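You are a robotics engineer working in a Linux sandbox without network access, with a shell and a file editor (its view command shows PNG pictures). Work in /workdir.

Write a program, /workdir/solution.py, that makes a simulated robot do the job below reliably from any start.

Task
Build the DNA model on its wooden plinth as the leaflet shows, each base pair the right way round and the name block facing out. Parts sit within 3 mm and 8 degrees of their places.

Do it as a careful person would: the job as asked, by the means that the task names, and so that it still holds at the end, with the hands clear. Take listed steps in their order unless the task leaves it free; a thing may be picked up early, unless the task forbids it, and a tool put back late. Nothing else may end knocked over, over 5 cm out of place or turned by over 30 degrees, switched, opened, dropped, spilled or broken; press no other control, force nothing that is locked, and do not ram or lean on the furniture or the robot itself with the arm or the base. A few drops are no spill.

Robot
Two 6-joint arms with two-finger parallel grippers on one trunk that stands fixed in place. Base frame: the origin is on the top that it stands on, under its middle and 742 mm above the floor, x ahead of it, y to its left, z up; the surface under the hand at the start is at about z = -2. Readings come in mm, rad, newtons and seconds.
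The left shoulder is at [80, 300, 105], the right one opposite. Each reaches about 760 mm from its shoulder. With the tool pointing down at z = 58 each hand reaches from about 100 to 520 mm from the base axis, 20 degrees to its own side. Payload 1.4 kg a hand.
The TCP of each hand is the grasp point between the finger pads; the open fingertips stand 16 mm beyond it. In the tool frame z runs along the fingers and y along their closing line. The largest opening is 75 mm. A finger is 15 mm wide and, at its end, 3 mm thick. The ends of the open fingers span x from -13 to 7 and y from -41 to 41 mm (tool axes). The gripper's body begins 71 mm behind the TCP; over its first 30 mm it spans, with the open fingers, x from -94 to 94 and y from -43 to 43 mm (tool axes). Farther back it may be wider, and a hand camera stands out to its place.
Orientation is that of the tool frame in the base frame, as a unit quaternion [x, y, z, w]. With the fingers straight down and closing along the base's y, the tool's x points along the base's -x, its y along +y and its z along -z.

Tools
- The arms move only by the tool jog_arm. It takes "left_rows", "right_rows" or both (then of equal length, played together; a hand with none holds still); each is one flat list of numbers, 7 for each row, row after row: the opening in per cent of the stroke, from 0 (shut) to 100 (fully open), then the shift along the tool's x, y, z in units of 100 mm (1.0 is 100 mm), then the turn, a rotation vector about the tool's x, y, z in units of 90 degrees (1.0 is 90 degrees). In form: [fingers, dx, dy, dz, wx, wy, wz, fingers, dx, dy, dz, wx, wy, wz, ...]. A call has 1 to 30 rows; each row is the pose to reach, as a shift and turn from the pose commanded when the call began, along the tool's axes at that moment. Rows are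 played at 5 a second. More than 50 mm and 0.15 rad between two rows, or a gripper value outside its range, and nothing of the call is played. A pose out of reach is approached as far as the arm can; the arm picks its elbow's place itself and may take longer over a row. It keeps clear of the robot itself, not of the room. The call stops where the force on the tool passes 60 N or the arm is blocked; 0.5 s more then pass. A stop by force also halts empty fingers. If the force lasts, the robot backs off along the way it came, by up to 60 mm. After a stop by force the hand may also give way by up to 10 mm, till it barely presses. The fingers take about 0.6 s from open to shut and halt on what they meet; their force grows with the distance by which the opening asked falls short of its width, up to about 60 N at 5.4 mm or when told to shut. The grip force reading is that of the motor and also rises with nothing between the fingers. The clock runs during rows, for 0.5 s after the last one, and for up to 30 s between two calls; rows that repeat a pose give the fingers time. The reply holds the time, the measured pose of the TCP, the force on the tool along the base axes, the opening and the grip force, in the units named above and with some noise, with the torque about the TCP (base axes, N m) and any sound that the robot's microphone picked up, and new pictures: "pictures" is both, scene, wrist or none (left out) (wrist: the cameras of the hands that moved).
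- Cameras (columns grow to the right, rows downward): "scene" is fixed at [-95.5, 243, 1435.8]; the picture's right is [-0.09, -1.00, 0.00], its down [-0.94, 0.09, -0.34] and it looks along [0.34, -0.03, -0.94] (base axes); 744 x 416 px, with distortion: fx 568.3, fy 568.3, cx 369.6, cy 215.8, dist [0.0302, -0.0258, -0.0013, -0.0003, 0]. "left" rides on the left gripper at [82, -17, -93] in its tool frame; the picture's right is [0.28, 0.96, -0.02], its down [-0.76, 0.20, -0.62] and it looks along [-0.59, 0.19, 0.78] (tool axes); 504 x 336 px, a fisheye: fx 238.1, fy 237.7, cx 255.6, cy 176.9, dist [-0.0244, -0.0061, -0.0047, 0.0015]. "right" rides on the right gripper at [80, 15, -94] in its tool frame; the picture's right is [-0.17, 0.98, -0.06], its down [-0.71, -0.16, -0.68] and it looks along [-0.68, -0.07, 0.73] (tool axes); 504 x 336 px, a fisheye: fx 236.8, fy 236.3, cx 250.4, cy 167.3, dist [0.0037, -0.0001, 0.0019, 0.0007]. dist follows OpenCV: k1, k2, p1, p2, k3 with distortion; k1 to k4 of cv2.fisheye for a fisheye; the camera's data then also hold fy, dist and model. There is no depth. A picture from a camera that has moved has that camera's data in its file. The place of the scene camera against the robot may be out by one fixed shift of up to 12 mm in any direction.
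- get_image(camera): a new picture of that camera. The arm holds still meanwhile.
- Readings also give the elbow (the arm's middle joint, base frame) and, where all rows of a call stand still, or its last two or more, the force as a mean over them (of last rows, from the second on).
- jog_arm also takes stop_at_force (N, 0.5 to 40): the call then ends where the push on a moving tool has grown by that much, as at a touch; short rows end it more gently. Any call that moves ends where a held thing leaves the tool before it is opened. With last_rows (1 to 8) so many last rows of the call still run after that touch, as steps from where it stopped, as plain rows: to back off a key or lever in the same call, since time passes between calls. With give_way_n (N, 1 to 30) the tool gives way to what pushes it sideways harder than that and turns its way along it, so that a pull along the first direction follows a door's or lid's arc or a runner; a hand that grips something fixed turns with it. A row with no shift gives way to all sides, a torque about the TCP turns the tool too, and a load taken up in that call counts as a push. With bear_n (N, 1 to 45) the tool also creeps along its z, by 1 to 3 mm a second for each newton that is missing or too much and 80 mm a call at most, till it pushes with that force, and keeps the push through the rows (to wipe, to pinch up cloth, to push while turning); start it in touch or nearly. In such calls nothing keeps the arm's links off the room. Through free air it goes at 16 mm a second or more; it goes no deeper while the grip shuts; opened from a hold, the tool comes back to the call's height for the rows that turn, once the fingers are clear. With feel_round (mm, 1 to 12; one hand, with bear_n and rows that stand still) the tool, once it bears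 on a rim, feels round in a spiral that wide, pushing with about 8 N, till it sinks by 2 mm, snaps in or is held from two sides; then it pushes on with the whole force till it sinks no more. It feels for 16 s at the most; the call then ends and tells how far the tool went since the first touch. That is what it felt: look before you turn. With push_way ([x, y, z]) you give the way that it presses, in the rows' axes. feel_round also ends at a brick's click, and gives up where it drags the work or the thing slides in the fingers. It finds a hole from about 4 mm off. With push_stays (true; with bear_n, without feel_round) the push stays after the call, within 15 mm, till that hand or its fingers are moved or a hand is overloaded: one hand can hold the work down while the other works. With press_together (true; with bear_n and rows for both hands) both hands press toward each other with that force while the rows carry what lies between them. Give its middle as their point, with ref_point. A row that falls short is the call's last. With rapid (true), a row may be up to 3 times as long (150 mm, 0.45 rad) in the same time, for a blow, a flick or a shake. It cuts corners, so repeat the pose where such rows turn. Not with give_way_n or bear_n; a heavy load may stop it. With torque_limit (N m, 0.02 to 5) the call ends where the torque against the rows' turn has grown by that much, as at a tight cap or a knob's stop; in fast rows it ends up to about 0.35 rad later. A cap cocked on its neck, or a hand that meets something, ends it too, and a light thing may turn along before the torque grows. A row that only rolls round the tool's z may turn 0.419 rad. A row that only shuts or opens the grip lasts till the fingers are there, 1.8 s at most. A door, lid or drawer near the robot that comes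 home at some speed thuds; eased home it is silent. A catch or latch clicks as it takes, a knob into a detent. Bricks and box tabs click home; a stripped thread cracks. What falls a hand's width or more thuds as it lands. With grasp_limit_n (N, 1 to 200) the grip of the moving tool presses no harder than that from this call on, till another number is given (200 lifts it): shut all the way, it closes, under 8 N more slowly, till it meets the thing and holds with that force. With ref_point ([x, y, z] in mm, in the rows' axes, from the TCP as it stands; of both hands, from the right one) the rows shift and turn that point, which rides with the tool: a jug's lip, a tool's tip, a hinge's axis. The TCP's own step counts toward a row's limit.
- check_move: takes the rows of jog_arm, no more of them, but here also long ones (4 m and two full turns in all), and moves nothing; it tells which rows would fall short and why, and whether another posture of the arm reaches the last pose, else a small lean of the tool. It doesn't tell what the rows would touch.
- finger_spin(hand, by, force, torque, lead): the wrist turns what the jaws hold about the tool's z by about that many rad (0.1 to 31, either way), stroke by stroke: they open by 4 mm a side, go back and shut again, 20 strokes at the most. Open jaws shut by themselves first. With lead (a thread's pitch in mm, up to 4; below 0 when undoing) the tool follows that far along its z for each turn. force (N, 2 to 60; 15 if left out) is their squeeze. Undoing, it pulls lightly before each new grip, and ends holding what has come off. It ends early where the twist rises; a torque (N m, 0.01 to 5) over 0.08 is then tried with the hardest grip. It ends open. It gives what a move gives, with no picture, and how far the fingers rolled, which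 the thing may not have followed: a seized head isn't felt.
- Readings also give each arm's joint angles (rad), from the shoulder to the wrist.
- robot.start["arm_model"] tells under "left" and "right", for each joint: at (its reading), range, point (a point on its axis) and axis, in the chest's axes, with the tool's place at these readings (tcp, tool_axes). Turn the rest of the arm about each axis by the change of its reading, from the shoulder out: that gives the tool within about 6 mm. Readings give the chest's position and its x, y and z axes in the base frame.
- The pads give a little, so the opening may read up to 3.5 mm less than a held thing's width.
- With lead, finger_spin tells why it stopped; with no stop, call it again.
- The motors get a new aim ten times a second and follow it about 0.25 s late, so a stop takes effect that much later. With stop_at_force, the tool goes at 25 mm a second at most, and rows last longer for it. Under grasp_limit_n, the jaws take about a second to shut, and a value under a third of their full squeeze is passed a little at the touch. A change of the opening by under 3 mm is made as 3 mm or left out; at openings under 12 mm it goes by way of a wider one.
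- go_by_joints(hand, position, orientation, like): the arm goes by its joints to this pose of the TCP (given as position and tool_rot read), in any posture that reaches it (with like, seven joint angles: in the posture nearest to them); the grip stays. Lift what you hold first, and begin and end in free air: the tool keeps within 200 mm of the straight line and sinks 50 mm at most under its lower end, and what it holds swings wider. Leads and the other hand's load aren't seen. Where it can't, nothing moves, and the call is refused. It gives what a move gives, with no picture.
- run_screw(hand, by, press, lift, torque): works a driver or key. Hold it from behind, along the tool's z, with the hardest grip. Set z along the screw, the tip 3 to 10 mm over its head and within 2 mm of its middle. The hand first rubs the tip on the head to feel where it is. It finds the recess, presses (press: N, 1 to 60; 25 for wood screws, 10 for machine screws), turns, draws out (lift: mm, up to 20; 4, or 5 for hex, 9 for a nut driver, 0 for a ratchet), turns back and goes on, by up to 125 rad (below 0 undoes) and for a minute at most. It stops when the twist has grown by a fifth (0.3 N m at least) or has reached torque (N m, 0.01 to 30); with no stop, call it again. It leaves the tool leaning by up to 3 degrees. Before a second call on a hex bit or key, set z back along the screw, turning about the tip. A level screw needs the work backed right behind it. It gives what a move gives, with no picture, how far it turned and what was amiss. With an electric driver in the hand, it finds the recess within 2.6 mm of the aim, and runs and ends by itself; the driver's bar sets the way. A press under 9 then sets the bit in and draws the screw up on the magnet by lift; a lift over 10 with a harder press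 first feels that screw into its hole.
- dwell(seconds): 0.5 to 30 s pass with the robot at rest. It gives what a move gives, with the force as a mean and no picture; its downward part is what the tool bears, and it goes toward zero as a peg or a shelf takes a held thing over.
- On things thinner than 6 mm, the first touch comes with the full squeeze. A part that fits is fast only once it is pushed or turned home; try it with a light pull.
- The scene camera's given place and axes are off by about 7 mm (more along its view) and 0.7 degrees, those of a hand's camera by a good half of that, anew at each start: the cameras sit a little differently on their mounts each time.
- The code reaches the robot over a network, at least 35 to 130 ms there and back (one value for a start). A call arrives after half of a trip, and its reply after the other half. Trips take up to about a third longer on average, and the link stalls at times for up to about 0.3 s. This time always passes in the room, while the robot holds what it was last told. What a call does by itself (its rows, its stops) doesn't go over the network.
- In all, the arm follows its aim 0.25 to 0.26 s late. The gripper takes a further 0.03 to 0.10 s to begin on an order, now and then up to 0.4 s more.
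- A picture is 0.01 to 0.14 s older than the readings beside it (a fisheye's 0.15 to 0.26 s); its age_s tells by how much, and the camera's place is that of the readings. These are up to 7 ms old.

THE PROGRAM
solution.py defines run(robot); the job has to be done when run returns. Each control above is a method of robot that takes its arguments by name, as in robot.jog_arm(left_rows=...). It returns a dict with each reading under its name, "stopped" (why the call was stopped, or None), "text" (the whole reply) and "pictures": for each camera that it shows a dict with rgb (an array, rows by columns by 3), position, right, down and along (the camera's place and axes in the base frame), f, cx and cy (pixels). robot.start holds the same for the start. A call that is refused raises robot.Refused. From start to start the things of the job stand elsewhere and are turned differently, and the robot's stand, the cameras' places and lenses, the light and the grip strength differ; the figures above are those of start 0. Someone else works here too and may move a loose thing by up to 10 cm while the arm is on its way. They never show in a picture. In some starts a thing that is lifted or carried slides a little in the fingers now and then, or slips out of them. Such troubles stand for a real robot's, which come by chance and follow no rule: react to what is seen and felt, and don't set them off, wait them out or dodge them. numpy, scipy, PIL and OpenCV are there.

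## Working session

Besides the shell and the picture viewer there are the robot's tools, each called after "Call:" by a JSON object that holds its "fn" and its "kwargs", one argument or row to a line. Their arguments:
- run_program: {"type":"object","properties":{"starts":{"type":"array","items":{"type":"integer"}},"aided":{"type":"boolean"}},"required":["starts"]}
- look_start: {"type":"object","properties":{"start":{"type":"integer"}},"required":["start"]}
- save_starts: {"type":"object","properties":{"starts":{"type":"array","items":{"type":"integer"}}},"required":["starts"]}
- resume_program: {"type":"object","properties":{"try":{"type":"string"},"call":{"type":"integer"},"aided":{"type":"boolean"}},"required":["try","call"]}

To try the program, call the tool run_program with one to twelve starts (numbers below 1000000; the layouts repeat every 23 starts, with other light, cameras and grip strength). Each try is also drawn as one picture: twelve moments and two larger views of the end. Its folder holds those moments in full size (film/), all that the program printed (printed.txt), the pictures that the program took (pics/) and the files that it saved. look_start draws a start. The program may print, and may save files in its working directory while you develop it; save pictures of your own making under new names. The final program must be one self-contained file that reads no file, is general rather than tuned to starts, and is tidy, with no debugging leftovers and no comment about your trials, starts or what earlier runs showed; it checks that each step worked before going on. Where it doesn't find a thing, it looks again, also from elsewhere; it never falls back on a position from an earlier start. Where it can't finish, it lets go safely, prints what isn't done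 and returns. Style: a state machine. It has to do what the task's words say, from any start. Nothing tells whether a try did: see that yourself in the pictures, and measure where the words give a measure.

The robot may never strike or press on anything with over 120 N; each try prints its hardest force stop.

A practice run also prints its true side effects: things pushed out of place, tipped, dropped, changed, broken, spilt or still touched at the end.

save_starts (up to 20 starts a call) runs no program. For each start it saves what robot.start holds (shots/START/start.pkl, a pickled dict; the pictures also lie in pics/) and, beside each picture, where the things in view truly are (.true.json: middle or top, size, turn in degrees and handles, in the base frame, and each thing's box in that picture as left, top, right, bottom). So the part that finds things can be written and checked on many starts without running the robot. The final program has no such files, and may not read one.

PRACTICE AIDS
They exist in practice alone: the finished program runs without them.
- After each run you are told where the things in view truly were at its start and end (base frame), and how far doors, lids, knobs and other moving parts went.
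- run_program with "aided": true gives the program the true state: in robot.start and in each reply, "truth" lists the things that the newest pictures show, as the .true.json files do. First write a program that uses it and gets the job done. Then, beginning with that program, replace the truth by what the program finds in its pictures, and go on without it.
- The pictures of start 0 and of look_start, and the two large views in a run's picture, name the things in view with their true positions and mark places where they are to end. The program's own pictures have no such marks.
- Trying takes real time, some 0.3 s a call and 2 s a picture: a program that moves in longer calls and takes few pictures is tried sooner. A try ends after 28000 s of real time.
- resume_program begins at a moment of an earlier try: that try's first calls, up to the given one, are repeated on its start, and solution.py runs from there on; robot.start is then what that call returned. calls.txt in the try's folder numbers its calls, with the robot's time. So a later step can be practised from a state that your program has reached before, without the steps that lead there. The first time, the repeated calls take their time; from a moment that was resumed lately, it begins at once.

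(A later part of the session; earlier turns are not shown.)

```bash
cd /workdir && cat dev/p5.py dev/rec.py dev/logs.py dev/lib.py dev/replay.py dev/surv.py dev/show.py dev/truths.py
```

```text
np.set_printoptions(precision=2,suppress=True,linewidth=200)
KINDS=KINDS[:-1]
def tw(T):
    t=to_twist(T); return f'{t[:3]} {t[3:]/DEG}'
def grip_pose(yaw,lean,low):
    T=turn(z=yaw*DEG)@DOWN@turn(y=lean*DEG)@shift(z=-12)
    return shift(z=low-apply(T,FINGERS[1].corners[:8])[:,2].min())@T
def survey(B):
    W=B.world; looks=list(B.looks.values())
    for h in B.hands: h.arm.get_in_step()
    for r,z,lean,azs in((300,200,16,(35,-35)),(170,160,4,(-50,0,50))):
        for az in azs:
            S={}
            for h in B.hands:
                a=h.arm; T=shift(*a.kin.base[:2])@turn(z=az*DEG)@shift(r,0,z)@turn(y=-lean*DEG)@DOWN
                S[h]=[(p,75.) for p in a.paced([a.kin.solve(T)[0].clip(a.kin.low+.04,a.kin.high-.04)],38)]
            B.perform(S,True); looks+=list(B.looks.values())
    W.leaflet=find_leaflet(W,looks)
    print('scale',W.size,'z',W.table.local[2,3],[len(W.of_kind(k)) for k in KINDS])
def run(robot):
    B=Body(robot); W=B.world; survey(B)
    pl=W.of_kind(PLINTH)[0]; h=min(B.hands,key=lambda h:np.linalg.norm(h.arm.kin.base-pl.pose()[:3,3])); a=h.arm
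    def st(): return f'gap {a.gap} F {a.force} lag {((a.aim-a.read)*1e3).round()} ff {REC.last[a.side+"_finger_force"]} call {len(REC.log)-1}'
    def q(p):
        f=B.looks[h].fits.get(p); return f'{f.quality:.2f}/{f.count}' if f else '-'
    under=pl
    for k in range(3):
      for kind in (RUNG,PAIR_AT if STRAND[k] in 'AT' else PAIR_GC):
        s=W.size
        if kind is RUNG: local=shift(z=(PLINTH_HUB if k==0 else 18)*s)@turn(z=-18*DEG if k==0 else TWIST)
        else: local=shift(z=10*s)@turn(z=0 if STRAND[k] in 'AG' else np.pi)
        opts=[]
        for p in W.of_kind(kind):
            if p.parent is not W.table: continue
            for yaw in ((0,180) if kind is not RUNG or k!=1 else (90,270)):
              for flip in ((0,1) if kind is RUNG else (0,)):
                for lean in range(-20,21,5):
                    G=grip_pose(yaw,lean,(12 if kind is RUNG else 2)*s)
                    P=p.pose()@turn(z=flip*np.pi)
                    Ts=np.array([P@G,shift(z=40)@P@G,under.pose()@local@G,shift(z=40)@under.pose()@local@G])
                    qq,sl=h.posture_for(Ts)
                    if sl.min()>.08 and Room(W,h,[p]).clearance(arm_beads(h,qq[:2],hand_beads(h,40,5)),5).min()>2: opts.append((abs(lean)+5*np.abs(qq[:,5]).max(),len(opts),p,G,flip,yaw,lean))
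        _,_,p,G,flip,yaw,lean=min(opts); p.put(W.table,p.local@turn(z=flip*np.pi),spread((2,2,.1),(.1,.1,2)))
        print('PICK',kind.name,p.pose()[:3,3],yaw,lean)
        op=30 if kind is RUNG else 38
        B.travel(h,shift(z=40)@p.pose()@G,op,True); print(' hover',tw(inverse(p.pose())@h.jaws.pose()@inverse(G)),q(p),st())
        if p not in B.looks[h].fits:
            p=min((x for x in W.of_kind(kind) if x in B.looks[h].fits),key=lambda x:np.linalg.norm(x.pose()[:3,3]-p.pose()[:3,3]))
            B.travel(h,shift(z=40)@p.pose()@G,op,True)
        for z in (10,0):
            B.glide(h,[shift(z=z)@p.pose()@G],8 if z else 4,look=True); print(' z',z,tw(inverse(p.pose())@h.jaws.pose()@inverse(G)),q(p),st())
        if k==0 and kind is not RUNG:
            for i in range(7):
                B.glide(h,[shift(z=-1.5)@h.jaws.pose()],2,look=True); print(' touch',tw(inverse(p.pose())@h.jaws.pose()@inverse(G)),q(p),st())
            B.glide(h,[shift(z=16)@h.jaws.pose()],4,look=True)
            B.glide(h,[p.pose()@G],4,look=True); print(' z',z,tw(inverse(p.pose())@h.jaws.pose()@inverse(G)),q(p),st())
        rel=inverse(h.jaws.pose())@p.pose(); rel[1,3]=0
        B.set_jaws(h,0); p.put(h.jaws,rel,spread(.7,.7)); print(' shut',st())
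        B.glide(h,[shift(z=40)@h.jaws.pose()],10,look=True); print(' lifted',tw(G@p.local),q(p),st())
        seat=lambda z:under.pose()@local@shift(z=z)@inverse(p.local)
        def rep(n): print(' ',n,tw(inverse(under.pose()@local)@p.pose()),'in hand',tw(G@inverse(h.jaws.pose())@p.pose()),q(p),q(under),q(pl),st()); W.belief.loosen(p,spread(.5,.5))
        top=(7 if k==0 else 8)*s if kind is RUNG else 16*s
        W.belief.loosen(p,spread(.5,.5))
        B.travel(h,seat(top+25),look=True); rep('hover')
        for z in (8,2,1.5): B.glide(h,[seat(top+z)],5,look=True); rep(f'z {top+z:.1f}')
        for z in (top-3,2,0):
            W.belief.loosen(pl,spread((.5,.5,0),(0,0,.3))); B.glide(h,[seat(z)],2,look=True); rep(f'z {z:.1f}')
        for i in range(3):
            W.belief.loosen(pl,spread((.5,.5,0),(0,0,.3))); B.glide(h,[shift(z=-3)@h.jaws.pose()],2,look=True); rep('push')
        p.put(under,inverse(under.pose())@p.pose(),spread(.7,1))
        B.glide(h,[shift(z=7)@h.jaws.pose()],4)
        B.set_jaws(h,op-5,True); rep('open')
        B.glide(h,[shift(z=40)@h.jaws.pose()],10,look=True); rep('away')
        print('  plinth',pl.pose()[:3,3],yaw_of(pl.pose())/DEG,'rel yaw',yaw_of(inverse(pl.pose())@p.pose())/DEG,'z',(inverse(pl.pose())@p.pose())[2,3]/s)
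        print('  truth',[(t['name'][:5],t['centre'],t['yaw'],t['tilt'],t['foot_top_z']) for t in REC.last.get('truth',[]) if 'centre' in t and np.linalg.norm(t['centre'][:2]-pl.pose()[:2,3])<20])
        if kind is RUNG: under=p


import pickle, hashlib, traceback
class Rec:
    def __init__(s,robot):
        s.r=robot; s.log=[]; s.start=robot.start; s.Refused=robot.Refused; s.add('start',{},robot.start); s.last=robot.start
    def add(s,n,k,o):
        if isinstance(o,dict): o={**o,'pictures':{c:{a:b for a,b in p.items() if a!='rgb'}|{'sum':int(np.asarray(p['rgb']).sum())} for c,p in (o.get('pictures') or {}).items()}}
        s.log.append((n,k,o))
    def __getattr__(s,n):
        def f(**k):
            try: o=getattr(s.r,n)(**k)
            except s.Refused as e:
                s.add(n,k,str(e)); print('REFUSED',n,e); raise
            s.add(n,k,o)
            if 'clock' in o: s.last=o
            if o.get('stopped'): print('STOPPED',len(s.log)-1,o['stopped'])
            for l in o.get('text','').split('\n'):
                if not l.startswith(('clock','left_','right_','chest','left joints','right joints')) and '.png' not in l and l.strip(): print('  TEXT',len(s.log)-1,l[:200])
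            return o
        return f
_run=run
def run(robot):
    global REC
    REC=R=Rec(robot)
    try: _run(R)
    except Exception: print(traceback.format_exc())
    finally: pickle.dump(R.log,open('log.pkl','wb'))
import pickle,glob,cv2,numpy as np,os
class Lazy(dict):
    def __missing__(s,k):
        if k!='rgb': raise KeyError(k)
        im=cv2.imread(s['file'])[:,:,::-1].copy(); assert im.sum()==s['sum'],s['file']
        return im
def load(run):
    d=run if os.path.isdir(run) else '/workdir/runs/'+run
    L=pickle.load(open(d+'/log.pkl','rb'))
    F={c:sorted(glob.glob(f'{d}/pics/*_{c}.png'),key=lambda f:int(os.path.basename(f).split('_')[0])) for c in('left','right','scene')}
    for i,(n,k,o) in list(enumerate(L))[::-1]:
        if isinstance(o,dict):
            for c,p in o['pictures'].items(): o['pictures'][c]=Lazy(p,file=F[c].pop())
    return L
import os
os.environ['OMP_NUM_THREADS']=os.environ['OPENBLAS_NUM_THREADS']='1'
import sys,glob,time,pickle
sys.path.insert(0,'/workdir/dev')
for f in sorted(glob.glob('/workdir/src/*.py')): exec(compile(open(f).read(),f,'exec'))
from logs import load
from truths import truth
np.set_printoptions(precision=2,suppress=True,linewidth=200)
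KN={'model plinth':PLINTH,'name block':BLOCK,'backbone rung':RUNG,'green and red base pair':PAIR_AT,'yellow and blue base pair':PAIR_GC}
def draw(look,sc=2):
    pic=look.picture
    im=cv2.resize((np.sqrt(pic.rgb[:,:,::-1].clip(0,9))*220).clip(0,255).astype(np.uint8),None,fx=sc,fy=sc,interpolation=cv2.INTER_CUBIC)
    txt=[]
    for f,c in [(f,(0,0,255)) for k,f in getattr(look,'tried',[])]+[(f,(0,255,0)) for f in look.fits.values()]:
        if not f.count: continue
        for u,m in zip(pic.pixels(apply(f.pose,f.outline.points)),f.matched):
            x,y=((u+.5)*sc).astype(int); im[max(y-1,0):y+1,max(x-1,0):x+1]=c if m else (255,0,255)
        txt.append((pic.pixels(f.pose[:3,3]),f'{f.quality:.2f}',c))
    im=im[::-1,::-1].copy()
    for u,t,c in txt: cv2.putText(im,t,tuple(((pic.size-u)*sc).astype(int)+(8,14)),0,.4,(0,0,0),1)
    return im
def sheet(ims,cols,out='/workdir/view/a.png'):
    ims=list(ims)
    while len(ims)%cols: ims.append(ims[0]*0)
    cv2.imwrite(out,np.vstack([np.hstack(ims[i:i+cols]) for i in range(0,len(ims),cols)]))
# replay.py RUN [solution file] [-p call call ...]: feeds a try's replies to the program again
import os
os.environ['OMP_NUM_THREADS']=os.environ['OPENBLAS_NUM_THREADS']='1'
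import sys
sys.path.insert(0,'/workdir/dev')
from logs import load
import numpy as np,cv2
class End(BaseException): pass
class Replay:
    class Refused(Exception): pass
    def __init__(s,L,upto=10**9): s.L=L; s.i=0; s.start=L[0][2]; s.upto=upto; s.last=s.start; s.log=[0]; s.warned=False
    def __getattr__(s,n):
        def f(**k):
            s.i+=1
            if s.i>=len(s.L) or s.i>s.upto: raise End
            n0,k0,o=s.L[s.i]; s.log.append(0)
            if n0!=n or set(k)!=set(k0): print('DIVERGED at',s.i,n,list(k),n0,list(k0)); raise End
            if isinstance(o,str): raise s.Refused(o)
            s.last=o; return o
        return f
def replay(run,src=None,upto=10**9,pics=(),hook=None):
    d=run if os.path.isdir(run) else '/workdir/runs/'+run
    src=src or d+'/solution.py'
    if not os.path.exists(src): src='/workdir/solution.py'
    G={'__name__':'sol'}; exec(compile(open(src).read(),src,'exec'),G)
    R=G['REC']=Replay(load(d),upto); G['LOOKS']=looks={}
    init=G['Look'].__init__
    def spy(self,*a,**k):
        init(self,*a,**k); G['W']=self.world
        if R.i in pics: looks.setdefault(R.i,[]).append(self)
        if hook: hook(G,R,self)
    G['Look'].__init__=spy
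    try: G.get('_run',G['run'])(R)
    except End: pass
    return G
if __name__=='__main__':
    a=sys.argv[1:]; pics=[]
    if '-p' in a: pics=list(map(int,a[a.index('-p')+1:])); a=a[:a.index('-p')]
    G=replay(a[0],a[1] if a[1:] else None,max(pics) if pics else 10**9,pics)
    if pics:
        s=open('/workdir/dev/lib.py').read(); exec(s[s.index('def draw'):],G)
        G['sheet']([G['draw'](l,float(os.environ.get('SC',1.5))) for k in pics for l in G['LOOKS'].get(k,[])],int(os.environ.get('COLS',2)))
exec(open('/workdir/dev/lib.py').read())
def survey(run,verbose=False):
    L=load(run)
    class R: start=L[0][2]
    arms=[Arm(R,s) for s in('left','right')]; W=World(arms,R.start); looks=[]; t=time.time()
    for i,(n,k,o) in enumerate(L):
        for h in W.hands:
            a=h.arm; old=a.read; a.note(o); a.lag=(a.lag+a.read-old).clip(-a.STICKING,a.STICKING); h.follow()
            if a.side in o['pictures']:
                lk=Look(W,h,o['pictures'][a.side]); looks.append(lk); lk.cam=h.camera.pose()
                if verbose: print(len(looks)-1,a.side,f'{W.size:.3f}',len(W.parts),' '.join(f"{getattr(b,'kind',None) and b.kind.name[0] or 'F'}{f.quality:.2f}" for b,f in lk.fits.items()),'| x',' '.join(f'{k.name[0]}{f.quality:.2f}' for k,f in getattr(lk,'tried',[]) if f.quality<.8 and f.count))
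    tr=truth(int(run.split('start')[1])%23); E=[]
    for x in tr:
        P=[p.pose()[:2,3]-x['centre'][:2] for p in W.of_kind(KN[x['name']])]
        E.append(min(P,key=np.linalg.norm) if P else (999,999))
    E=np.array(E)
    print(run,f't {time.time()-t:.1f} scale {W.size:.3f} true {tr[0]["size"][0]/140:.3f} z {W.table.local[2,3]:.1f}',tr[0]['foot_top_z'][0],{k.name[:4]:[p.sightings for p in W.of_kind(k)] for k in KINDS},'err',np.median(E,0),np.abs(E-np.median(E,0)).max().round(1),'F',[f.sightings for h in W.hands for f in h.fingers])
    return W,looks
if __name__=='__main__':
    if sys.argv[1]=='all':
        for r in sorted(glob.glob('/workdir/runs/007_*')): survey(r)
    else:
        W,looks=survey(sys.argv[1],True)
        if sys.argv[2:]: sheet([draw(looks[int(k)],1.5) for k in sys.argv[2:]],2)
import sys,cv2,numpy as np
# usage: show.py out scale cols files...   (hand pictures are turned upright)
out,sc,cols=sys.argv[1],float(sys.argv[2]),int(sys.argv[3])
ims=[]
for f in sys.argv[4:]:
    crop=None
    if '@' in f: f,c=f.split('@'); crop=list(map(int,c.split(',')))
    im=cv2.imread(f)
    if 'left' in f or 'right' in f: im=im[::-1,::-1]
    if crop: im=im[crop[1]:crop[1]+crop[3],crop[0]:crop[0]+crop[2]]
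    im=cv2.resize(im,None,fx=sc,fy=sc,interpolation=cv2.INTER_CUBIC if sc>1 else cv2.INTER_AREA)
    cv2.putText(im,f.split('/')[-1][:-4],(3,14),0,.5,(0,255,255),1)
    ims.append(im)
h=max(i.shape[0] for i in ims);w=max(i.shape[1] for i in ims)
ims=[cv2.copyMakeBorder(i,0,h-i.shape[0],0,w-i.shape[1],0) for i in ims]
while len(ims)%cols: ims.append(ims[0]*0)
cv2.imwrite(out,np.vstack([np.hstack(ims[i:i+cols]) for i in range(0,len(ims),cols)]))
import json,glob,pickle,numpy as np
def truth(s):
    out=[]
    for c in ('scene','left','right'):
        for t in json.load(open(f'/workdir/shots/{s}/pics/000_{c}.true.json'))['things']:
            k=t.get('centre',t.get('top'))
            if not any(o['name']==t['name'] and o.get('centre',o.get('top'))==k for o in out): out.append(t)
    return out
if __name__=='__main__':
  for s in range(40):
    T=truth(s)
    names={}
    for t in T: names.setdefault(t['name'],[]).append(t)
    print(s,{k[:12]:(len(v),v[0]['size']) for k,v in names.items()})
    for n in names:
        if 'rung' in n or 'pair' in n: 
            if any(t['tilt'] for t in names[n]): print('TILT',names[n])
            continue
        for t in names[n]: print('      ',{k:v for k,v in t.items() if k not in('box','size')})
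```

```bash
cd /workdir && ls runs/009_start0 runs/009_start0/film && sed -n 52,200p runs/009_start0/printed.txt | cut -c1-210 | head -60
```

```text
runs/009_start0:
calls.txt
film
film.png
log.pkl
pics
printed.txt
solution.py

runs/009_start0/film:
00_0s.png
01_21s.png
02_38s.png
03_56s.png
04_74s.png
05_92s.png
06_105s.png
07_126s.png
08_150s.png
09_177s.png
10_209s.png
11_238s.png
 z 10 [ 0.67  0.83 10.62] [0.13 0.04 0.45] 0.88/319 gap 29.7 F [ 0.5 -0.5 -0.5] lag [ 2.  4.  5. -5. -0. -3.] ff 0.0 call 54
 z 0 [ 0.03 -0.07  0.07] [-0.07 -0.12  0.04] 0.85/314 gap 29.7 F [-0.2 -0.2  0.3] lag [ 1.  1.  5. -8.  3.  1.] ff 0.2 call 55
 shut gap 14.7 F [ 0.  -0.5  0.2] lag [ 1.  2.  4. -7.  4.  3.] ff 60.1 call 56
 lifted [0.14 0.54 0.64] [0.18 0.24 0.11] 0.92/301 gap 14.7 F [ 0.1 -1.4 -0.4] lag [-2. -3. -4.  2.  1.  0.] ff 60.1 call 57
  hover [ 0.78 -1.25 32.47] [-0.02  0.19 -0.14] in hand [0.14 0.43 0.7 ] [0.14 0.38 0.27] 0.91/296 0.95/94 0.91/472 gap 14.7 F [-0.1  0.1 -0.7] lag [ 2.  0. -3.  1.  2. -1.] ff 60.2 call 58
  z 15.9 [ 0.46  0.9  15.23] [ 0.13 -0.01  0.21] in hand [0.12 0.48 0.71] [0.25 0.5  0.32] 0.89/287 0.92/88 0.84/515 gap 14.7 F [ 0.9 -0.3  0.5] lag [ 3.  1.  4. -4.  2.  1.] ff 59.3 call 59
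  z 9.9 [-0.32  0.16  9.14] [0.12 0.1  0.32] in hand [0.14 0.49 0.74] [0.3  0.55 0.36] 0.89/296 0.94/100 0.83/532 gap 14.7 F [-0.5 -1.3  0.3] lag [ 1.  1. -0. -0.  2.  4.] ff 59.4 call 60
  z 9.4 [-0.75 -0.43  9.6 ] [0.02 0.17 0.09] in hand [0.13 0.51 0.72] [0.34 0.56 0.36] 0.89/297 0.94/97 0.83/548 gap 14.7 F [-1.2 -0.2 -0.3] lag [  3.   4. -11.   9.   6.   6.] ff 60.2 call 61
  z 4.9 [0.84 0.78 6.93] [ 0.07 -0.13 -0.02] in hand [0.13 0.5  0.72] [0.37 0.62 0.37] 0.87/295 0.95/96 0.81/543 gap 14.7 F [ 0.  -0.3  0.8] lag [ 1.  2.  7. -6.  2.  6.] ff 59.5 call 62
  z 2.0 [-0.29  0.1   1.57] [ 0.02  0.02 -0.11] in hand [0.11 0.5  0.75] [0.29 0.58 0.37] 0.90/283 0.95/98 0.83/546 gap 14.7 F [0.8 0.9 0.7] lag [ 2.  3.  6. -5. -1.  3.] ff 60.3 call 63
  z 0.0 [-0.36  0.07  0.91] [ 0.   -0.02 -0.14] in hand [0.11 0.5  0.75] [0.26 0.56 0.37] 0.90/282 0.96/102 0.82/554 gap 14.7 F [ 1.3 -0.3  2.4] lag [-0.  4.  8. -7. -3. -5.] ff 59.8 call 64
  push [-0.35  0.02  0.93] [ 0.18 -0.11 -0.06] in hand [0.12 0.48 0.76] [0.23 0.58 0.4 ] 0.91/282 0.94/102 0.81/568 gap 14.7 F [ 3.  -0.7  3.9] lag [ -1.   8.  15. -16.  -5.  -4.] ff 59.7 call 65
  push [-0.35  0.05  0.89] [ 0.22 -0.16 -0.05] in hand [0.12 0.49 0.74] [0.22 0.57 0.38] 0.90/282 0.93/100 0.81/558 gap 14.7 F [ 0.6 -0.1  6.9] lag [ -0.  11.  23. -25.  -2.  -3.] ff 60.5 call 66
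  push [-0.33 -0.    0.87] [ 0.2  -0.2  -0.04] in hand [0.11 0.47 0.75] [0.2  0.56 0.36] 0.90/283 0.93/99 0.81/560 gap 14.7 F [ 1.9 -1.2  9.4] lag [  0.  12.  32. -36.  -2.  -3.] ff 59.9 call 67
  open [-0.51  0.03  0.95] [ 0.1  -0.06 -0.14] in hand [-0.5   0.75  0.68] [0.09 0.83 0.24] 0.89/286 0.95/97 0.82/557 gap 24.6 F [-0.6  0.   1.1] lag [ 1.  1.  2. -2. -5. -2.] ff 0.0 call 69
  away [-0.49  0.1   0.88] [-0.03  0.04 -0.21] in hand [ -1.15   0.3  -35.42] [0.21 0.83 0.19] 0.95/293 0.96/101 0.91/503 gap 24.9 F [ 0.5 -1.3 -0.4] lag [-1. -3. -9.  8. -6. -4.] ff 0.0 call 70
  plinth [342.03 209.54  -1.65] -98.91411902345338 rel yaw 15.23585222559177 z 64.93939324960017
  truth [('model', [342.0, 211.0, 24.0], -99.0, 0, [-2.0, 50.0]), ('backb', [342.0, 211.0, 75.0], -84.0, 0, [62.0, 88.0]), ('backb', [342.0, 211.0, 56.0], 60.0, 0, [43.0, 69.0]), ('green', [342.0, 211.0, 58.0],
PICK A-T pair [215.25  27.47  -1.64] 0 0
 hover [ 1.67  2.38 42.87] [-0.32  0.01  0.1 ] 0.93/176 gap 37.8 F [ 0.2 -0.4 -0.1] lag [-4.  4.  3. -6. -0. -3.] ff 0.1 call 71
 z 10 [-0.3  -0.43 10.05] [ 0.   -0.1   0.05] 0.94/202 gap 37.8 F [-0.3 -0.1 -0.5] lag [-6. 10. -0. -4. -3. -5.] ff 0.0 call 72
 z 0 [-1.   -0.83 -0.2 ] [ 0.15  0.12 -0.44] 0.92/203 gap 37.8 F [-0.2 -0.8  0.3] lag [ 3.  4.  7. -9.  0. -4.] ff 0.0 call 73
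 shut gap 20.7 F [-0.1 -1.4  0.2] lag [ 3.  5.  1. -2.  0.  2.] ff 59.8 call 74
 lifted [1.27 0.05 0.93] [ 0.22 -0.14 -0.29] 0.96/179 gap 20.7 F [ 0.   0.  -1.1] lag [ 3. -5. -6.  4.  2.  1.] ff 60.2 call 75
  hover [-1.14  0.87 38.28] [ 0.66  0.02 -0.51] in hand [ 0.97 -0.03  1.26] [ 0.44  0.07 -0.28] 0.87/171 0.82/99 0.82/443 gap 20.7 F [ 0.2  0.3 -0.8] lag [ 3. -6. -3.  2.  1. -6.] ff 60.3 call 76
  z 23.7 [-0.23 -1.1  24.01] [0.01 0.44 0.04] in hand [ 0.67 -0.19  1.64] [ 0.42  0.32 -0.34] 0.86/172 0.84/91 0.82/477 gap 20.7 F [ 0.9 -0.2  0.1] lag [-2. -8.  7. -7. -4. -6.] ff 60.0 call 77
  z 17.7 [-1.25  0.01 18.08] [-0.44  0.27  0.51] in hand [ 0.5  -0.21  1.87] [ 0.33  0.48 -0.27] 0.83/170 0.81/83 0.83/484 gap 20.7 F [ 0.6  0.7 -0.3] lag [-4. -4.  2. -2. -5.  3.] ff 60.2 call 78
  z 17.2 [ 0.21  1.29 17.38] [-0.09 -0.17 -0.32] in hand [ 0.45 -0.19  1.91] [ 0.29  0.52 -0.21] 0.85/169 0.73/95 0.81/489 gap 20.7 F [-1.2  0.   0.3] lag [  5.   8. -10.   8.   1.   3.] ff 60.0 call 79
  z 12.7 [ 0.37 -1.11 15.05] [-0.32  0.28  0.15] in hand [ 0.43 -0.21  1.93] [ 0.19  0.52 -0.21] 0.83/173 0.83/81 0.85/495 gap 20.7 F [-1.   0.   2.2] lag [ 1. 10.  5. -6.  2. -5.] ff 60.0 call 80
  z 2.0 [-0.78  0.03  1.06] [-0.12 -0.15 -0.2 ] in hand [ 0.51 -0.26  1.91] [ 0.02  0.33 -0.32] 0.87/145 0.83/108 0.86/490 gap 20.7 F [0.7 0.4 2.5] lag [-2.  7.  4. -4. -4. -3.] ff 59.7 call 81
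  z 0.0 [-0.67 -0.02  1.11] [-0.23 -0.13 -0.22] in hand [ 0.52 -0.27  1.92] [-0.14  0.22 -0.34] 0.86/145 0.82/111 0.86/486 gap 20.7 F [-0.6 -0.8 -0.3] lag [ 4.  7.  8. -8.  1.  0.] ff 60.3 call 82
  push [-0.6  -0.05  0.96] [-0.45 -0.07 -0.26] in hand [ 0.57 -0.28  1.87] [-0.33  0.12 -0.36] 0.86/148 0.82/108 0.85/468 gap 20.7 F [-0.3 -0.2  5.3] lag [  5.   8.  18. -19.   1.  -1.] ff 60.1 call 83
  push [-0.57 -0.11  0.96] [-0.48  0.08 -0.31] in hand [ 0.61 -0.28  1.84] [-0.36  0.1  -0.39] 0.87/148 0.79/108 0.84/468 gap 20.7 F [0.3 0.6 7.6] lag [  2.  11.  26. -28.  -5.  -3.] ff 60.3 call 84
  push [-0.65 -0.13  1.06] [-0.92  0.25 -0.32] in hand [ 0.61 -0.28  1.83] [-0.33  0.08 -0.42] 0.87/146 0.84/106 0.84/497 gap 20.7 F [0.1 0.1 8.3] lag [  1.  23.  24. -28.  -7.  -5.] ff 60.0 call 85
  open [-0.48 -0.02  1.11] [-0.3  -0.02 -0.04] in hand [0.14 0.34 2.32] [-0.25  0.06 -0.31] 0.90/163 0.88/129 0.85/453 gap 32.7 F [-0.6  0.4 -0.9] lag [ 1.  3. -2.  2. -6. -3.] ff 0.0 call 87
  away [-0.22  0.09  0.98] [-0.13 -0.35 -0.02] in hand [  0.46   0.29 -34.02] [-0.71 -0.06 -0.26] 0.99/149 0.94/129 0.82/467 gap 32.7 F [ 0.3 -1.2 -0.2] lag [ 0. -7. -2. -1. -4. -1.] ff 0.0 call 88
  plinth [342.05 209.45  -1.76] -99.01232573597044 rel yaw -164.64581831001277 z 76.0394877331617
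  truth [('model', [342.0, 211.0, 24.0], -99.0, 0, [-2.0, 50.0]), ('backb', [341.0, 211.0, 75.0], -84.0, 0, [62.0, 88.0]), ('backb', [342.0, 211.0, 56.0], 60.0, 0, [43.0, 69.0]), ('green', [342.0, 210.0, 58.0],
PICK rung [171.31 641.47  -1.93] 0 0
 hover [ 0.49 -2.67 41.39] [ 0.1  -0.07  0.23] 0.88/255 gap 29.7 F [1.4 1.9 0.3] lag [ 6. -0.  6. -6.  3.  8.] ff 0.0 call 89
 z 10 [ 0.81  0.58 10.16] [-0.27 -0.21 -0.21] 0.84/264 gap 29.7 F [ 0.1 -0.1  0.8] lag [  2.   3.  12. -12.   2.   0.] ff 0.1 call 90
 z 0 [ 0.32  0.54 -0.55] [ 0.02 -0.08 -0.02] 0.76/267 gap 29.7 F [-0.3  0.3 -0.3] lag [-4.  3. 11. -9. -1. -5.] ff 0.0 call 91
 shut gap 9.0 F [-0.3  0.8  2.3] lag [-4.  6.  7. -5. -3. -5.] ff 59.9 call 92
 lifted [-0.39  0.05  0.55] [ 0.23  0.32 -0.17] 0.88/206 gap 9.0 F [-1.5 -3.5 -1.7] lag [ -2. -13.   0.   1.  -2.  -3.] ff 59.5 call 93
  hover [-0.84  1.96 32.59] [ 0.16 -0.16  0.71] in hand [-0.26  0.01  0.37] [ 0.06  0.28 -0.15] 0.78/185 0.87/92 0.96/375 gap 9.0 F [-2.5  0.3 -2. ] lag [-3.  4. -5.  4.  4.  7.] ff 60.0 call 94
  z 15.9 [ 0.48  0.45 13.81] [-0.31  0.09 -0.23] in hand [-0.24 -0.    0.27] [-0.01  0.36 -0.18] 0.74/189 0.90/96 0.93/420 gap 9.0 F [ 0.2 -0.2  0.1] lag [-5. -0.  2. -2.  1.  2.] ff 60.4 call 95
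  z 9.9 [-0.34 -0.58 10.62] [-0.08  0.22 -0.25] in hand [-0.2   0.02  0.19] [-0.06  0.25 -0.19] 0.75/195 0.89/94 0.90/459 gap 9.0 F [ 2.7 -1.2  1.1] lag [-4. -9.  5. -6. -2. -5.] ff 60.1 call 96
  z 9.4 [0.52 0.82 9.72] [ 0.14 -0.24  0.03] in hand [-0.16  0.01  0.11] [-0.06  0.24 -0.17] 0.74/190 0.86/95 0.91/449 gap 9.0 F [ 2.1  0.6 -0.1] lag [ 0. -9.  6. -6. -3. -7.] ff 59.9 call 97
  z 4.9 [0.1  0.01 4.31] [ 0.14 -0.42  0.05] in hand [-0.1   0.05  0.07] [-0.01  0.17 -0.19] 0.80/194 0.88/97 0.88/462 gap 9.0 F [ 1.3 -0.5  0.5] lag [-5.  4.  0.  2. -3. -3.] ff 59.5 call 98
  z 2.0 [-0.05 -0.14  3.16] [ 0.2  -0.22  0.05] in hand [-0.14  0.04  0.09] [ 0.04  0.21 -0.21] 0.76/186 0.85/93 0.89/472 gap 9.0 F [-0.6 -0.1 -0.1] lag [-4. 10. -2.  3. -2. -1.] ff 59.9 call 99
  z 0.0 [ 0.25 -0.16  0.4 ] [ 0.09  0.17 -0.17] in hand [-0.2   0.03  0.15] [-0.02  0.25 -0.2 ] 0.75/180 0.88/97 0.87/454 gap 9.0 F [ 0.4 -0.7  1.1] lag [ 4.  7.  1. -0.  5.  4.] ff 59.9 call 100
  push [ 0.26 -0.19  0.38] [ 0.09  0.18 -0.17] in hand [-0.22 -0.01  0.19] [-0.02  0.28 -0.19] 0.76/178 0.86/95 0.88/454 gap 9.0 F [ 1.3 -0.4  4.1] lag [  4.   7.  12. -11.   5.   4.] ff 59.7 call 101
  push [ 0.25 -0.18  0.36] [ 0.1   0.14 -0.18] in hand [-0.25 -0.01  0.23] [-0.06  0.3  -0.19] 0.76/181 0.87/95 0.88/459 gap 9.0 F [ 2.3 -1.4  7.3] lag [  4.   9.  21. -20.   5.   4.] ff 60.2 call 102
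  push [ 0.2  -0.12  0.34] [ 0.22  0.08 -0.2 ] in hand [-0.28  0.01  0.24] [ 0.01  0.31 -0.2 ] 0.75/183 0.91/94 0.87/458 gap 9.0 F [ 2.9 -1.4  7.3] lag [  4.  17.  24. -25.   7.   4.] ff 59.9 call 103
  open [ 0.15 -0.2   0.43] [0.52 0.07 0.1 ] in hand [ 0.37 -0.11 -0.72] [0.25 0.43 0.09] 0.74/223 0.83/76 0.89/467 gap 24.9 F [-1.2  0.4 -0.3] lag [ 4.  6. -5.  5.  5.  3.] ff 0.0 call 105
  away [ 0.12 -0.26  0.58] [0.38 0.11 0.12] in hand [  0.93   0.13 -37.45] [ 0.38 -0.07  0.18] 0.88/207 0.86/93 0.95/380 gap 24.9 F [-0.3  0.4 -1. ] lag [ 3.  7. -9.  5.  6.  3.] ff 0.1 call 106
  plinth [342.29 209.7   -1.94] -98.83796911219176 rel yaw 51.518138040599155 z 83.48400092413961
  truth [('model', [342.0, 211.0, 24.0], -99.0, 0, [-2.0, 50.0]), ('backb', [341.0, 211.0, 75.0], -84.0, 0, [62.0, 88.0]), ('backb', [342.0, 211.0, 56.0], 61.0, 0, [43.0, 69.0]), ('green', [342.0, 210.0, 58.0],
PICK G-C pair [228.34  81.85  -1.9 ] 0 0
 hover [-1.18  1.49 41.11] [-0.34 -0.12  0.11] 0.97/171 gap 37.8 F [-0.4 -0.1  1.1] lag [-3. 12. -8.  3. -3. -5.] ff 0.1 call 107
```

View /workdir/start0/pics/000_scene.png

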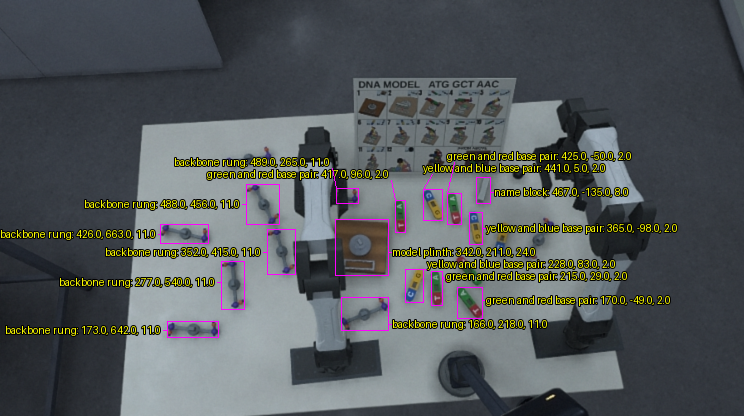

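```bash
cd /workdir && cat dev/cad.py dev/fitkit.py dev/P.json && time SC=2 COLS=2 python dev/replay.py runs/009_start0 -p 91 94 106 113 >/dev/null
```

```text
import sys,json,os
for f in ('a_geometry','b_solids','d_view'): exec(open(f'/workdir/src/{f}.py').read())
P0=dict(
 rung=dict(hr=14,hh=9,px=8,py=4.5,pz=26,ch=1.3,aw=3.5,a0=3,a1=9,R=56,bz=7.5,br=7.5,ox=51,oy=16,oz=16.5,orr=5.2,rr=3,ex=50.5,ey=23,ez=22,sx=54.3,sy=-9.5,sz=4.5,ac=.8),
 pair=dict(L=44,W=11,H=8.8,cx=8,cy=6,hx=8.6,hy=5.2,sp=12),
 plinth=dict(a=70,h=22,dr=30,dh=26,hr=16,hh=45,pz=53,px=8,py=4.5,fy=-49,fx=36,fw=9,ft=3.5,fh=28,ang=126,bev=1.2,dr2=27,dh0=25,bev0=1.5),
 block=dict(a=35,b=8,h=20),
 cap=dict(r=13,h0=14,r1=12,h1=19,r2=8,h=23),
 finger=dict(n0=2,m0=2,f0=-6,g0=-6,t0=3,z1=-14,n1=2,m1=2,f1=-26,g1=-26,t1=7.5,z2=-51,n2=2,m2=2,f2=-52,g2=-52,t2=23,i1=0,i2=1))
def parts(kind,p):
    g=type('g',(),p)
    if kind=='rung':
        S=[(lathe((g.hr,0),(g.hr,g.hh)),GREY),(peg(g.px,g.py,g.hh,g.pz,g.ch),GREY)];B=[]
        for T in (turn(),turn(z=np.pi)):
            b=np.array([g.R,0,g.bz]);o=np.array([g.ox,g.oy,g.oz])
            S+=[(apply(T,box(12,g.R,-g.aw,g.aw,g.a0,g.a1)),GREY)]+[(apply(T,rod(u,v,g.rr)),PURPLE) for u,v in((b,o),(o,(g.ex,g.ey,g.ez)),(b,(g.sx,g.sy,g.sz)))]
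            B+=[(apply(T,b),g.br,PURPLE),(apply(T,o),g.orr,ORANGE)]
        return S,B
    if kind in('AT','GC'):
        c1,c2=(GREEN,RED) if kind=='AT' else (YELLOW,BLUE)
        end=lambda x0,s:np.array([(s*x,y*t,z) for x,y in((x0,g.W),(g.L-g.cx,g.W),(g.L,g.W-g.cy)) for t in(1,-1) for z in(0,g.H)])
        return [(end(g.hx,1),c1),(box(-g.hx,g.hx,g.hy,g.W,0,g.H),c1),(box(-g.hx,g.hx,-g.W,-g.hy,0,g.H),c1),(box(-g.sp,-g.hx,-g.W,g.W,0,g.H),c1),(end(g.sp,-1),c2)],[]
    if kind=='plinth':
        X,Y=g.fx+g.ft,g.fw+g.ft
        S=[(np.vstack([peg(g.a,g.a,g.bev0,g.h,g.bev),rectangle(g.bev0-g.a,g.a-g.bev0,g.bev0-g.a,g.a-g.bev0,0)]),WOOD),(lathe((g.dr,g.h),(g.dr,g.dh0),(g.hr,g.dh),sides=32),STEEL),(lathe((g.hr,g.dh),(g.hr,g.hh)),STEEL),(apply(turn(z=g.ang*DEG),peg(g.px,g.py,g.hh,g.pz,1.3)),STEEL)]
        S+=[(box(*b,g.h,g.fh)+(0,g.fy,0),STEEL) for b in((-X,X,g.fw,Y),(-X,X,-Y,-g.fw),(g.fx,X,-g.fw,g.fw),(-X,-g.fx,-g.fw,g.fw))]
        return S,[]
    if kind=='block': return [(box(-g.a,g.a,-g.b,g.b,0,g.h),WHITE)],[]
    if kind=='cap': return [(lathe((g.r,0),(g.r,g.h0),(g.r1,g.h1),(g.r2,g.h)),BLACK)],[]
    if kind in('finger','fingerm'):
        ring=lambda z,n,m,f,gg,i,t:[(n,i,z),(f,i,z),(m,t,z),(gg,t,z)]
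        r0,r1,r2=ring(16,g.n0,g.m0,g.f0,g.g0,0,g.t0),ring(g.z1,g.n1,g.m1,g.f1,g.g1,g.i1,g.t1),ring(g.z2,g.n2,g.m2,g.f2,g.g2,g.i2,g.t2)
        m=np.array([1,1 if kind=='finger' else -1,1])
        return [(np.array(r0+r1,float)*m,FINGER),(np.array(r1+r2,float)*m,FINGER),(box(-60,5,-1,27,-75,-47)*m,UNKNOWN),(box(-94,8,-45,28,-100,-59)*m,UNKNOWN)],[]
PK=lambda k:'pair' if k in('AT','GC') else 'finger' if k=='fingerm' else k
KINDS=['rung','AT','GC','plinth','block','cap','finger','fingerm']
def shapes(P): return {k:Shape(*parts(k,P[PK(k)])) for k in KINDS}

import pickle,time
from scipy.spatial.transform import Rotation as Rot
from scipy.spatial import cKDTree
np.set_printoptions(precision=2,suppress=True,linewidth=200)
def dshape(kind,p,names):
    def flat(p):
        S,B=parts(kind,p); return np.vstack([s[0] for s in S]),np.array([b[0] for b in B]).reshape(-1,3),np.array([b[1] for b in B])
    f0=flat(p); D=[[],[],[]]
    for n in names:
        f1=flat({**p,n:p[n]+1e-3})
        for d,a,b in zip(D,f0,f1): d.append((b-a)/1e-3)
    return [np.array(d) for d in D]
def dpoints(sh,D,ol,size):
    if not hasattr(sh,'tree'): sh.tree=cKDTree(np.c_[sh.edge_points,sh.edge_solid*100.])
    P=ol.points/size; out=np.zeros((len(D[0]),len(P),3))
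    fl=ol.solids<sh.solid_count
    k=sh.tree.query(np.c_[P[fl],ol.solids[fl]*100.])[1]
    out[:,fl]=D[0][:,sh.edge_ends[k,0]]*(1-sh.edge_share[k])+D[0][:,sh.edge_ends[k,1]]*sh.edge_share[k]
    s=ol.solids[~fl]
    if len(s): out[:,~fl]=D[1][:,s-sh.solid_count]+D[2][:,s-sh.solid_count,None]*((P[~fl]-sh.centres[s])/sh.radii[s,None])
    return out*size
def toolpose(o,c): return pose(Rot.from_quat(o[c+'_tool_rot']).as_matrix(),o[c+'_position'])
def overlay(pic,scene,up,sc=2,only=None):
    im=cv2.resize((np.sqrt(pic.rgb[:,:,::-1].clip(0,9))*220).clip(0,255).astype(np.uint8),None,fx=sc,fy=sc,interpolation=cv2.INTER_CUBIC)
    for n in (range(len(scene)) if only is None else only):
        ol=Outline(pic,scene,n,up)
        for u in pic.pixels(apply(scene[n][1],ol.points)): 
            x,y=((u+.5)*sc).astype(int); im[y-1:y+1,x-1:x+1]=(0,0,255)
    return im
def load_P():
    P={k:dict(v) for k,v in P0.items()}
    if os.path.exists('/workdir/dev/P.json'):
        for k,v in json.load(open('/workdir/dev/P.json')).items(): P[k].update({a:b for a,b in v.items() if a in P[k]})
    return P
def classify(pic):
    hsv=cv2.cvtColor(cv2.GaussianBlur(pic.rgb,(0,0),0.7),cv2.COLOR_RGB2HSV); h,s,v=hsv[...,0],hsv[...,1],hsv[...,2]
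    L=np.where(v>0.55,TABLE,np.where(v>0.27,GREY,BLACK))
    sat=(s>0.33)&(s*v>0.1)
    for m,a,b in((RED,340,361),(RED,0,6),(ORANGE,6,22),(WOOD,22,38),(YELLOW,38,70),(GREEN,90,170),(BLUE,205,238),(PURPLE,245,295)): L[sat&(h>=a)&(h<b)]=m
    return L
KN={'model plinth':'plinth','name block':'block','backbone rung':'rung','green and red base pair':'AT','yellow and blue base pair':'GC'}
def Ad(T):
    R,p=T[:3,:3],T[:3,3]; A=np.zeros((6,6)); A[:3,:3]=A[3:,3:]=R; A[:3,3:]=np.cross(p,R.T).T; return A
from cad import *
from truths import truth
P=load_P(); SH=shapes(P); S=138.1/140
log=pickle.load(open('/workdir/runs/005_start0/log.pkl','rb'))
V=[(o,c,p) for n,k,o in log[1:] for c,p in o['pictures'].items()]
B=[[KN[t['name']],shift(*t['centre'][:2],-2)@turn(z=t['yaw']*DEG),.3] for t in truth(0)]
for b in B:
    if abs(b[1][0,3]-365)<1: b[2]=3
B+=[[k,shift(x,y,-2)@turn(z=a*DEG),30] for k,x,y,a in(('cap',505,-235,0),)]
B0=[b[1].copy() for b in B]
HE={'left':[-4.83,1.68,2.43,.25*DEG,.05*DEG,-.29*DEG],'right':[-6.64,-5.06,-1.29,.51*DEG,0,0]}
pics=[Picture(p) for o,c,p in V]
for p in pics: p.balance(p.read_pose)
MM={c:inverse(pics[i].read_pose)@toolpose(V[i][0],c)@from_twist(HE[c]) for i,c in((0,'left'),(57,'right'))}
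def mkscene(i,C):
    o,c,p=V[i]; g=o[c+'_finger_gap']/2
    return [(SH[k],inverse(C)@T,S) for k,T,_ in B]+[(SH['finger'],MM[c]@shift(y=g),1.),(SH['fingerm'],MM[c]@shift(y=-g),1.)]
if os.path.exists('cams.pkl') and len(sys.argv)>1: Cs,B=pickle.load(open('cams.pkl','rb')); spans=[5,4,3,3,2,2,2]
else:
  Cs=[]; spans=[10,8,8,6,6,5,4,4,3,3,2,2,2]
  for i,pic in enumerate(pics):
    L=classify(pic); C=pic.read_pose@inverse(MM[V[i][1]]@inverse(inverse(pic.read_pose)@toolpose(*V[i][:2])))
    px=np.mgrid[0:504:3,0:336:3].reshape(2,-1).T; rays=pic.rays(px)
    m=trace(mkscene(i,C),rays)[3]; k=np.isin(m,(PURPLE,GREEN,RED,YELLOW,BLUE))|(np.isin(m,(WOOD,))&(np.arange(len(m))%11==0))
    best=(-1,None)
    for a in itertools.product(np.arange(-7,7.1,1),np.arange(-7,7.1,1),(-3,0,3)):
        R=turn(*(np.array(a)*DEG)); u=pic.pixels(rays[k]@R[:3,:3]).round().astype(int).clip(0,(503,335))
        sc=(L[u[:,1],u[:,0]]==m[k]).sum()
        if sc>best[0]: best=(sc,C@R)
    Cs.append(best[1])
Cp=[c.copy() for c in Cs]
names=[(k,n) for k in('rung','pair','plinth','block','cap') for n in P[k]]
ns=len(names); nb=ns+3*len(B); N=nb+6*len(V)
for it,span in enumerate(spans):
    SH=shapes(P); D={k:dshape(k,P[PK(k)],list(P[PK(k)])) for k in KINDS[:6]}
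    H=np.zeros((N,N)); g=np.zeros(N); Q=[];RES={}
    for i,pic in enumerate(pics):
        scene=mkscene(i,Cs[i]); q=[]
        for j,(k,Tb,_) in enumerate(B):
            T=scene[j][1]
            if np.linalg.norm(T[:3,3])>400 or (_==3 and i>72): continue
            ol=Outline(pic,scene,j,Cs[i][2,:3],0.1)
            if len(ol.points)<12: continue
            sp=span*(2 if k=='cap' and it<6 and len(spans)>9 else 1)
            tg,found=ol.search(pic,T,sp); off,J=ol.misfit(pic,T,tg)
            Js=np.einsum('knj,nj->nk',dpoints(SH[k],D[k],ol,S),J[:,:3])
            idx=np.r_[[a for a,n in enumerate(names) if n[0]==PK(k)],ns+3*j:ns+3*j+3,nb+6*i:nb+6*i+6]
            J=np.c_[Js,J[:,[0,1,5]],-J@Ad(inverse(T))]
            wd=0.3*sp; w=found*ol.trust/(1+(off/wd)**2)**2/wd**2
            H[np.ix_(idx,idx)]+=(J.T*w)@J; g[idx]-=(J.T*w)@off; q+=list(found&(abs(off)<.9)); RES.setdefault(k,[]).extend(np.where(found,off,9)[ol.trust==1])
        ii=np.arange(nb+6*i,nb+6*i+6); K=1/np.r_[[8]*3,[3*DEG]*3]**2; H[ii,ii]+=K; g[ii]-=K*to_twist(inverse(Cp[i])@Cs[i]); Q.append(np.mean(q) if q else 0)
    for j,b in enumerate(B):
        ii=np.arange(ns+3*j,ns+3*j+3); K=5/np.array([b[2],b[2],b[2]*DEG])**2; H[ii,ii]+=K; g[ii]-=K*to_twist(inverse(B0[j])@b[1])[[0,1,5]]
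    ii=np.arange(ns); H[ii,ii]+=1e4 if it<2 and len(spans)>9 else 2
    x=np.linalg.solve(H,g)
    for (k,n),d in zip(names,x): P[k][n]+=d
    for j,b in enumerate(B): d=x[ns+3*j:]; b[1]=b[1]@from_twist([d[0],d[1],0,0,0,d[2]])
    Cs=[C@from_twist(x[nb+6*i:nb+6*i+6]) for i,C in enumerate(Cs)]
    print(span,np.mean(Q).round(3),{k:round(float(np.median(np.abs(v))),2) for k,v in RES.items()})
print(np.array(Q))
for k in P: print(k,{a:round(float(b),2) for a,b in P[k].items()})
print(np.array([to_twist(inverse(a)@b[1])[[0,1,5]]/[1,1,DEG] for a,b in zip(B0,B)]).T)
json.dump(P,open('P.json','w')); pickle.dump((Cs,B),open('cams.pkl','wb'))
pickle.dump([(V[i][1],V[i][0][V[i][1]+'_joint angles'],V[i][0].get('qcmd'),pics[i].read_pose,Cs[i],H[nb+6*i:nb+6*i+6,nb+6*i:nb+6*i+6],Q[i],MM[V[i][1]],toolpose(*V[i][:2])) for i in range(len(V))],open('poses0.pkl','wb'))

ims=[]
for i,j in ((10,6),(12,6),(8,6),(13,6),(36,0),(47,0),(38,0),(40,0)):
    sc=mkscene(i,Cs[i]); u=pics[i].pixels(apply(sc[j][1],[0,0,15.])); im=cv2.copyMakeBorder(overlay(pics[i],sc,Cs[i][2,:3],3),300,300,300,300,0)
    x,y=(u.clip(0,(503,335))*3).astype(int)+300; ims.append(im[y-280:y+280,x-245:x+245])
cv2.imwrite('/workdir/view/a.png',np.vstack([np.hstack(ims[:4]),np.hstack(ims[4:])]))
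{"rung": {"hr": 14.966016735464692, "hh": 9.41773582134689, "px": 7.930210744259448, "py": 4.978197944678753, "pz": 25.39106449049048, "ch": 1.556663477447907, "aw": 3.989444212208754, "a0": 1.989044232722666, "a1": 7.564133973278734, "R": 55.00295457424411, "bz": 9.460301659237311, "br": 8.093065100797224, "ox": 52.59329186629903, "oy": 16.076942817326042, "oz": 18.369238993713488, "orr": 5.685052616029596, "rr": 3.498493640688954, "ex": 50.05568540664382, "ey": 22.71661077337846, "ez": 22.03608211448368, "sx": 54.142064158617806, "sy": -9.898763261547629, "sz": 3.6894076803930593, "ac": 0.8}, "pair": {"L": 43.619667418571424, "W": 10.800553539944142, "H": 8.018296811317736, "cx": 6.827474487387229, "cy": 4.998243170857481, "hx": 8.25190536472205, "hy": 5.315026158735789, "sp": 11.988277414657642}, "plinth": {"a": 69.56705026834136, "h": 20.443053846409335, "dr": 28.36249040077245, "dh": 28.557781089017386, "hr": 15.147172432246519, "hh": 45.581132837851285, "pz": 52.295196505293355, "px": 8.043762036386923, "py": 5.018117980791738, "fy": -52.88222013685057, "fx": 36.001003669681026, "fw": 8.689441280740738, "ft": 3.5849453754837834, "fh": 26.37126986627272, "ang": 123.96948957883254, "bev": 1.5973373085730502, "dr2": 27.0, "dh0": 28.11993527921036, "bev0": 4.457778410363829}, "block": {"a": 34.829634774036805, "b": 7.973717452919266, "h": 18.70905338317065}, "cap": {"r": 14.599588279890158, "h0": 15.735073574284524, "r1": 11.867450274725792, "h1": 20.48198321990689, "r2": 5.934479816487594, "h": 23.563580049822345}, "finger": {"n0": 6.234412975618986, "m0": 6.46930164209719, "f0": -5.372665031174112, "g0": -5.376822179434348, "t0": 2.711648339613656, "z1": -10.70535048456318, "n1": 5.01755702871572, "m1": 6.338507210392068, "f1": -28.874001681090384, "g1": -28.88370104902023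, "t1": 7.581615160378265, "z2": -47.49156664468568, "n2": 7.858873300033554, "m2": 6.312275755954377, "f2": -62.480766587997074, "g2": -62.09413055576489, "t2": 22.951992297115172, "i1": 0.7908859151570371, "i2": 3.3970397597582638}}
real	0m41.083s
user	0m40.910s
sys	0m0.404s
```

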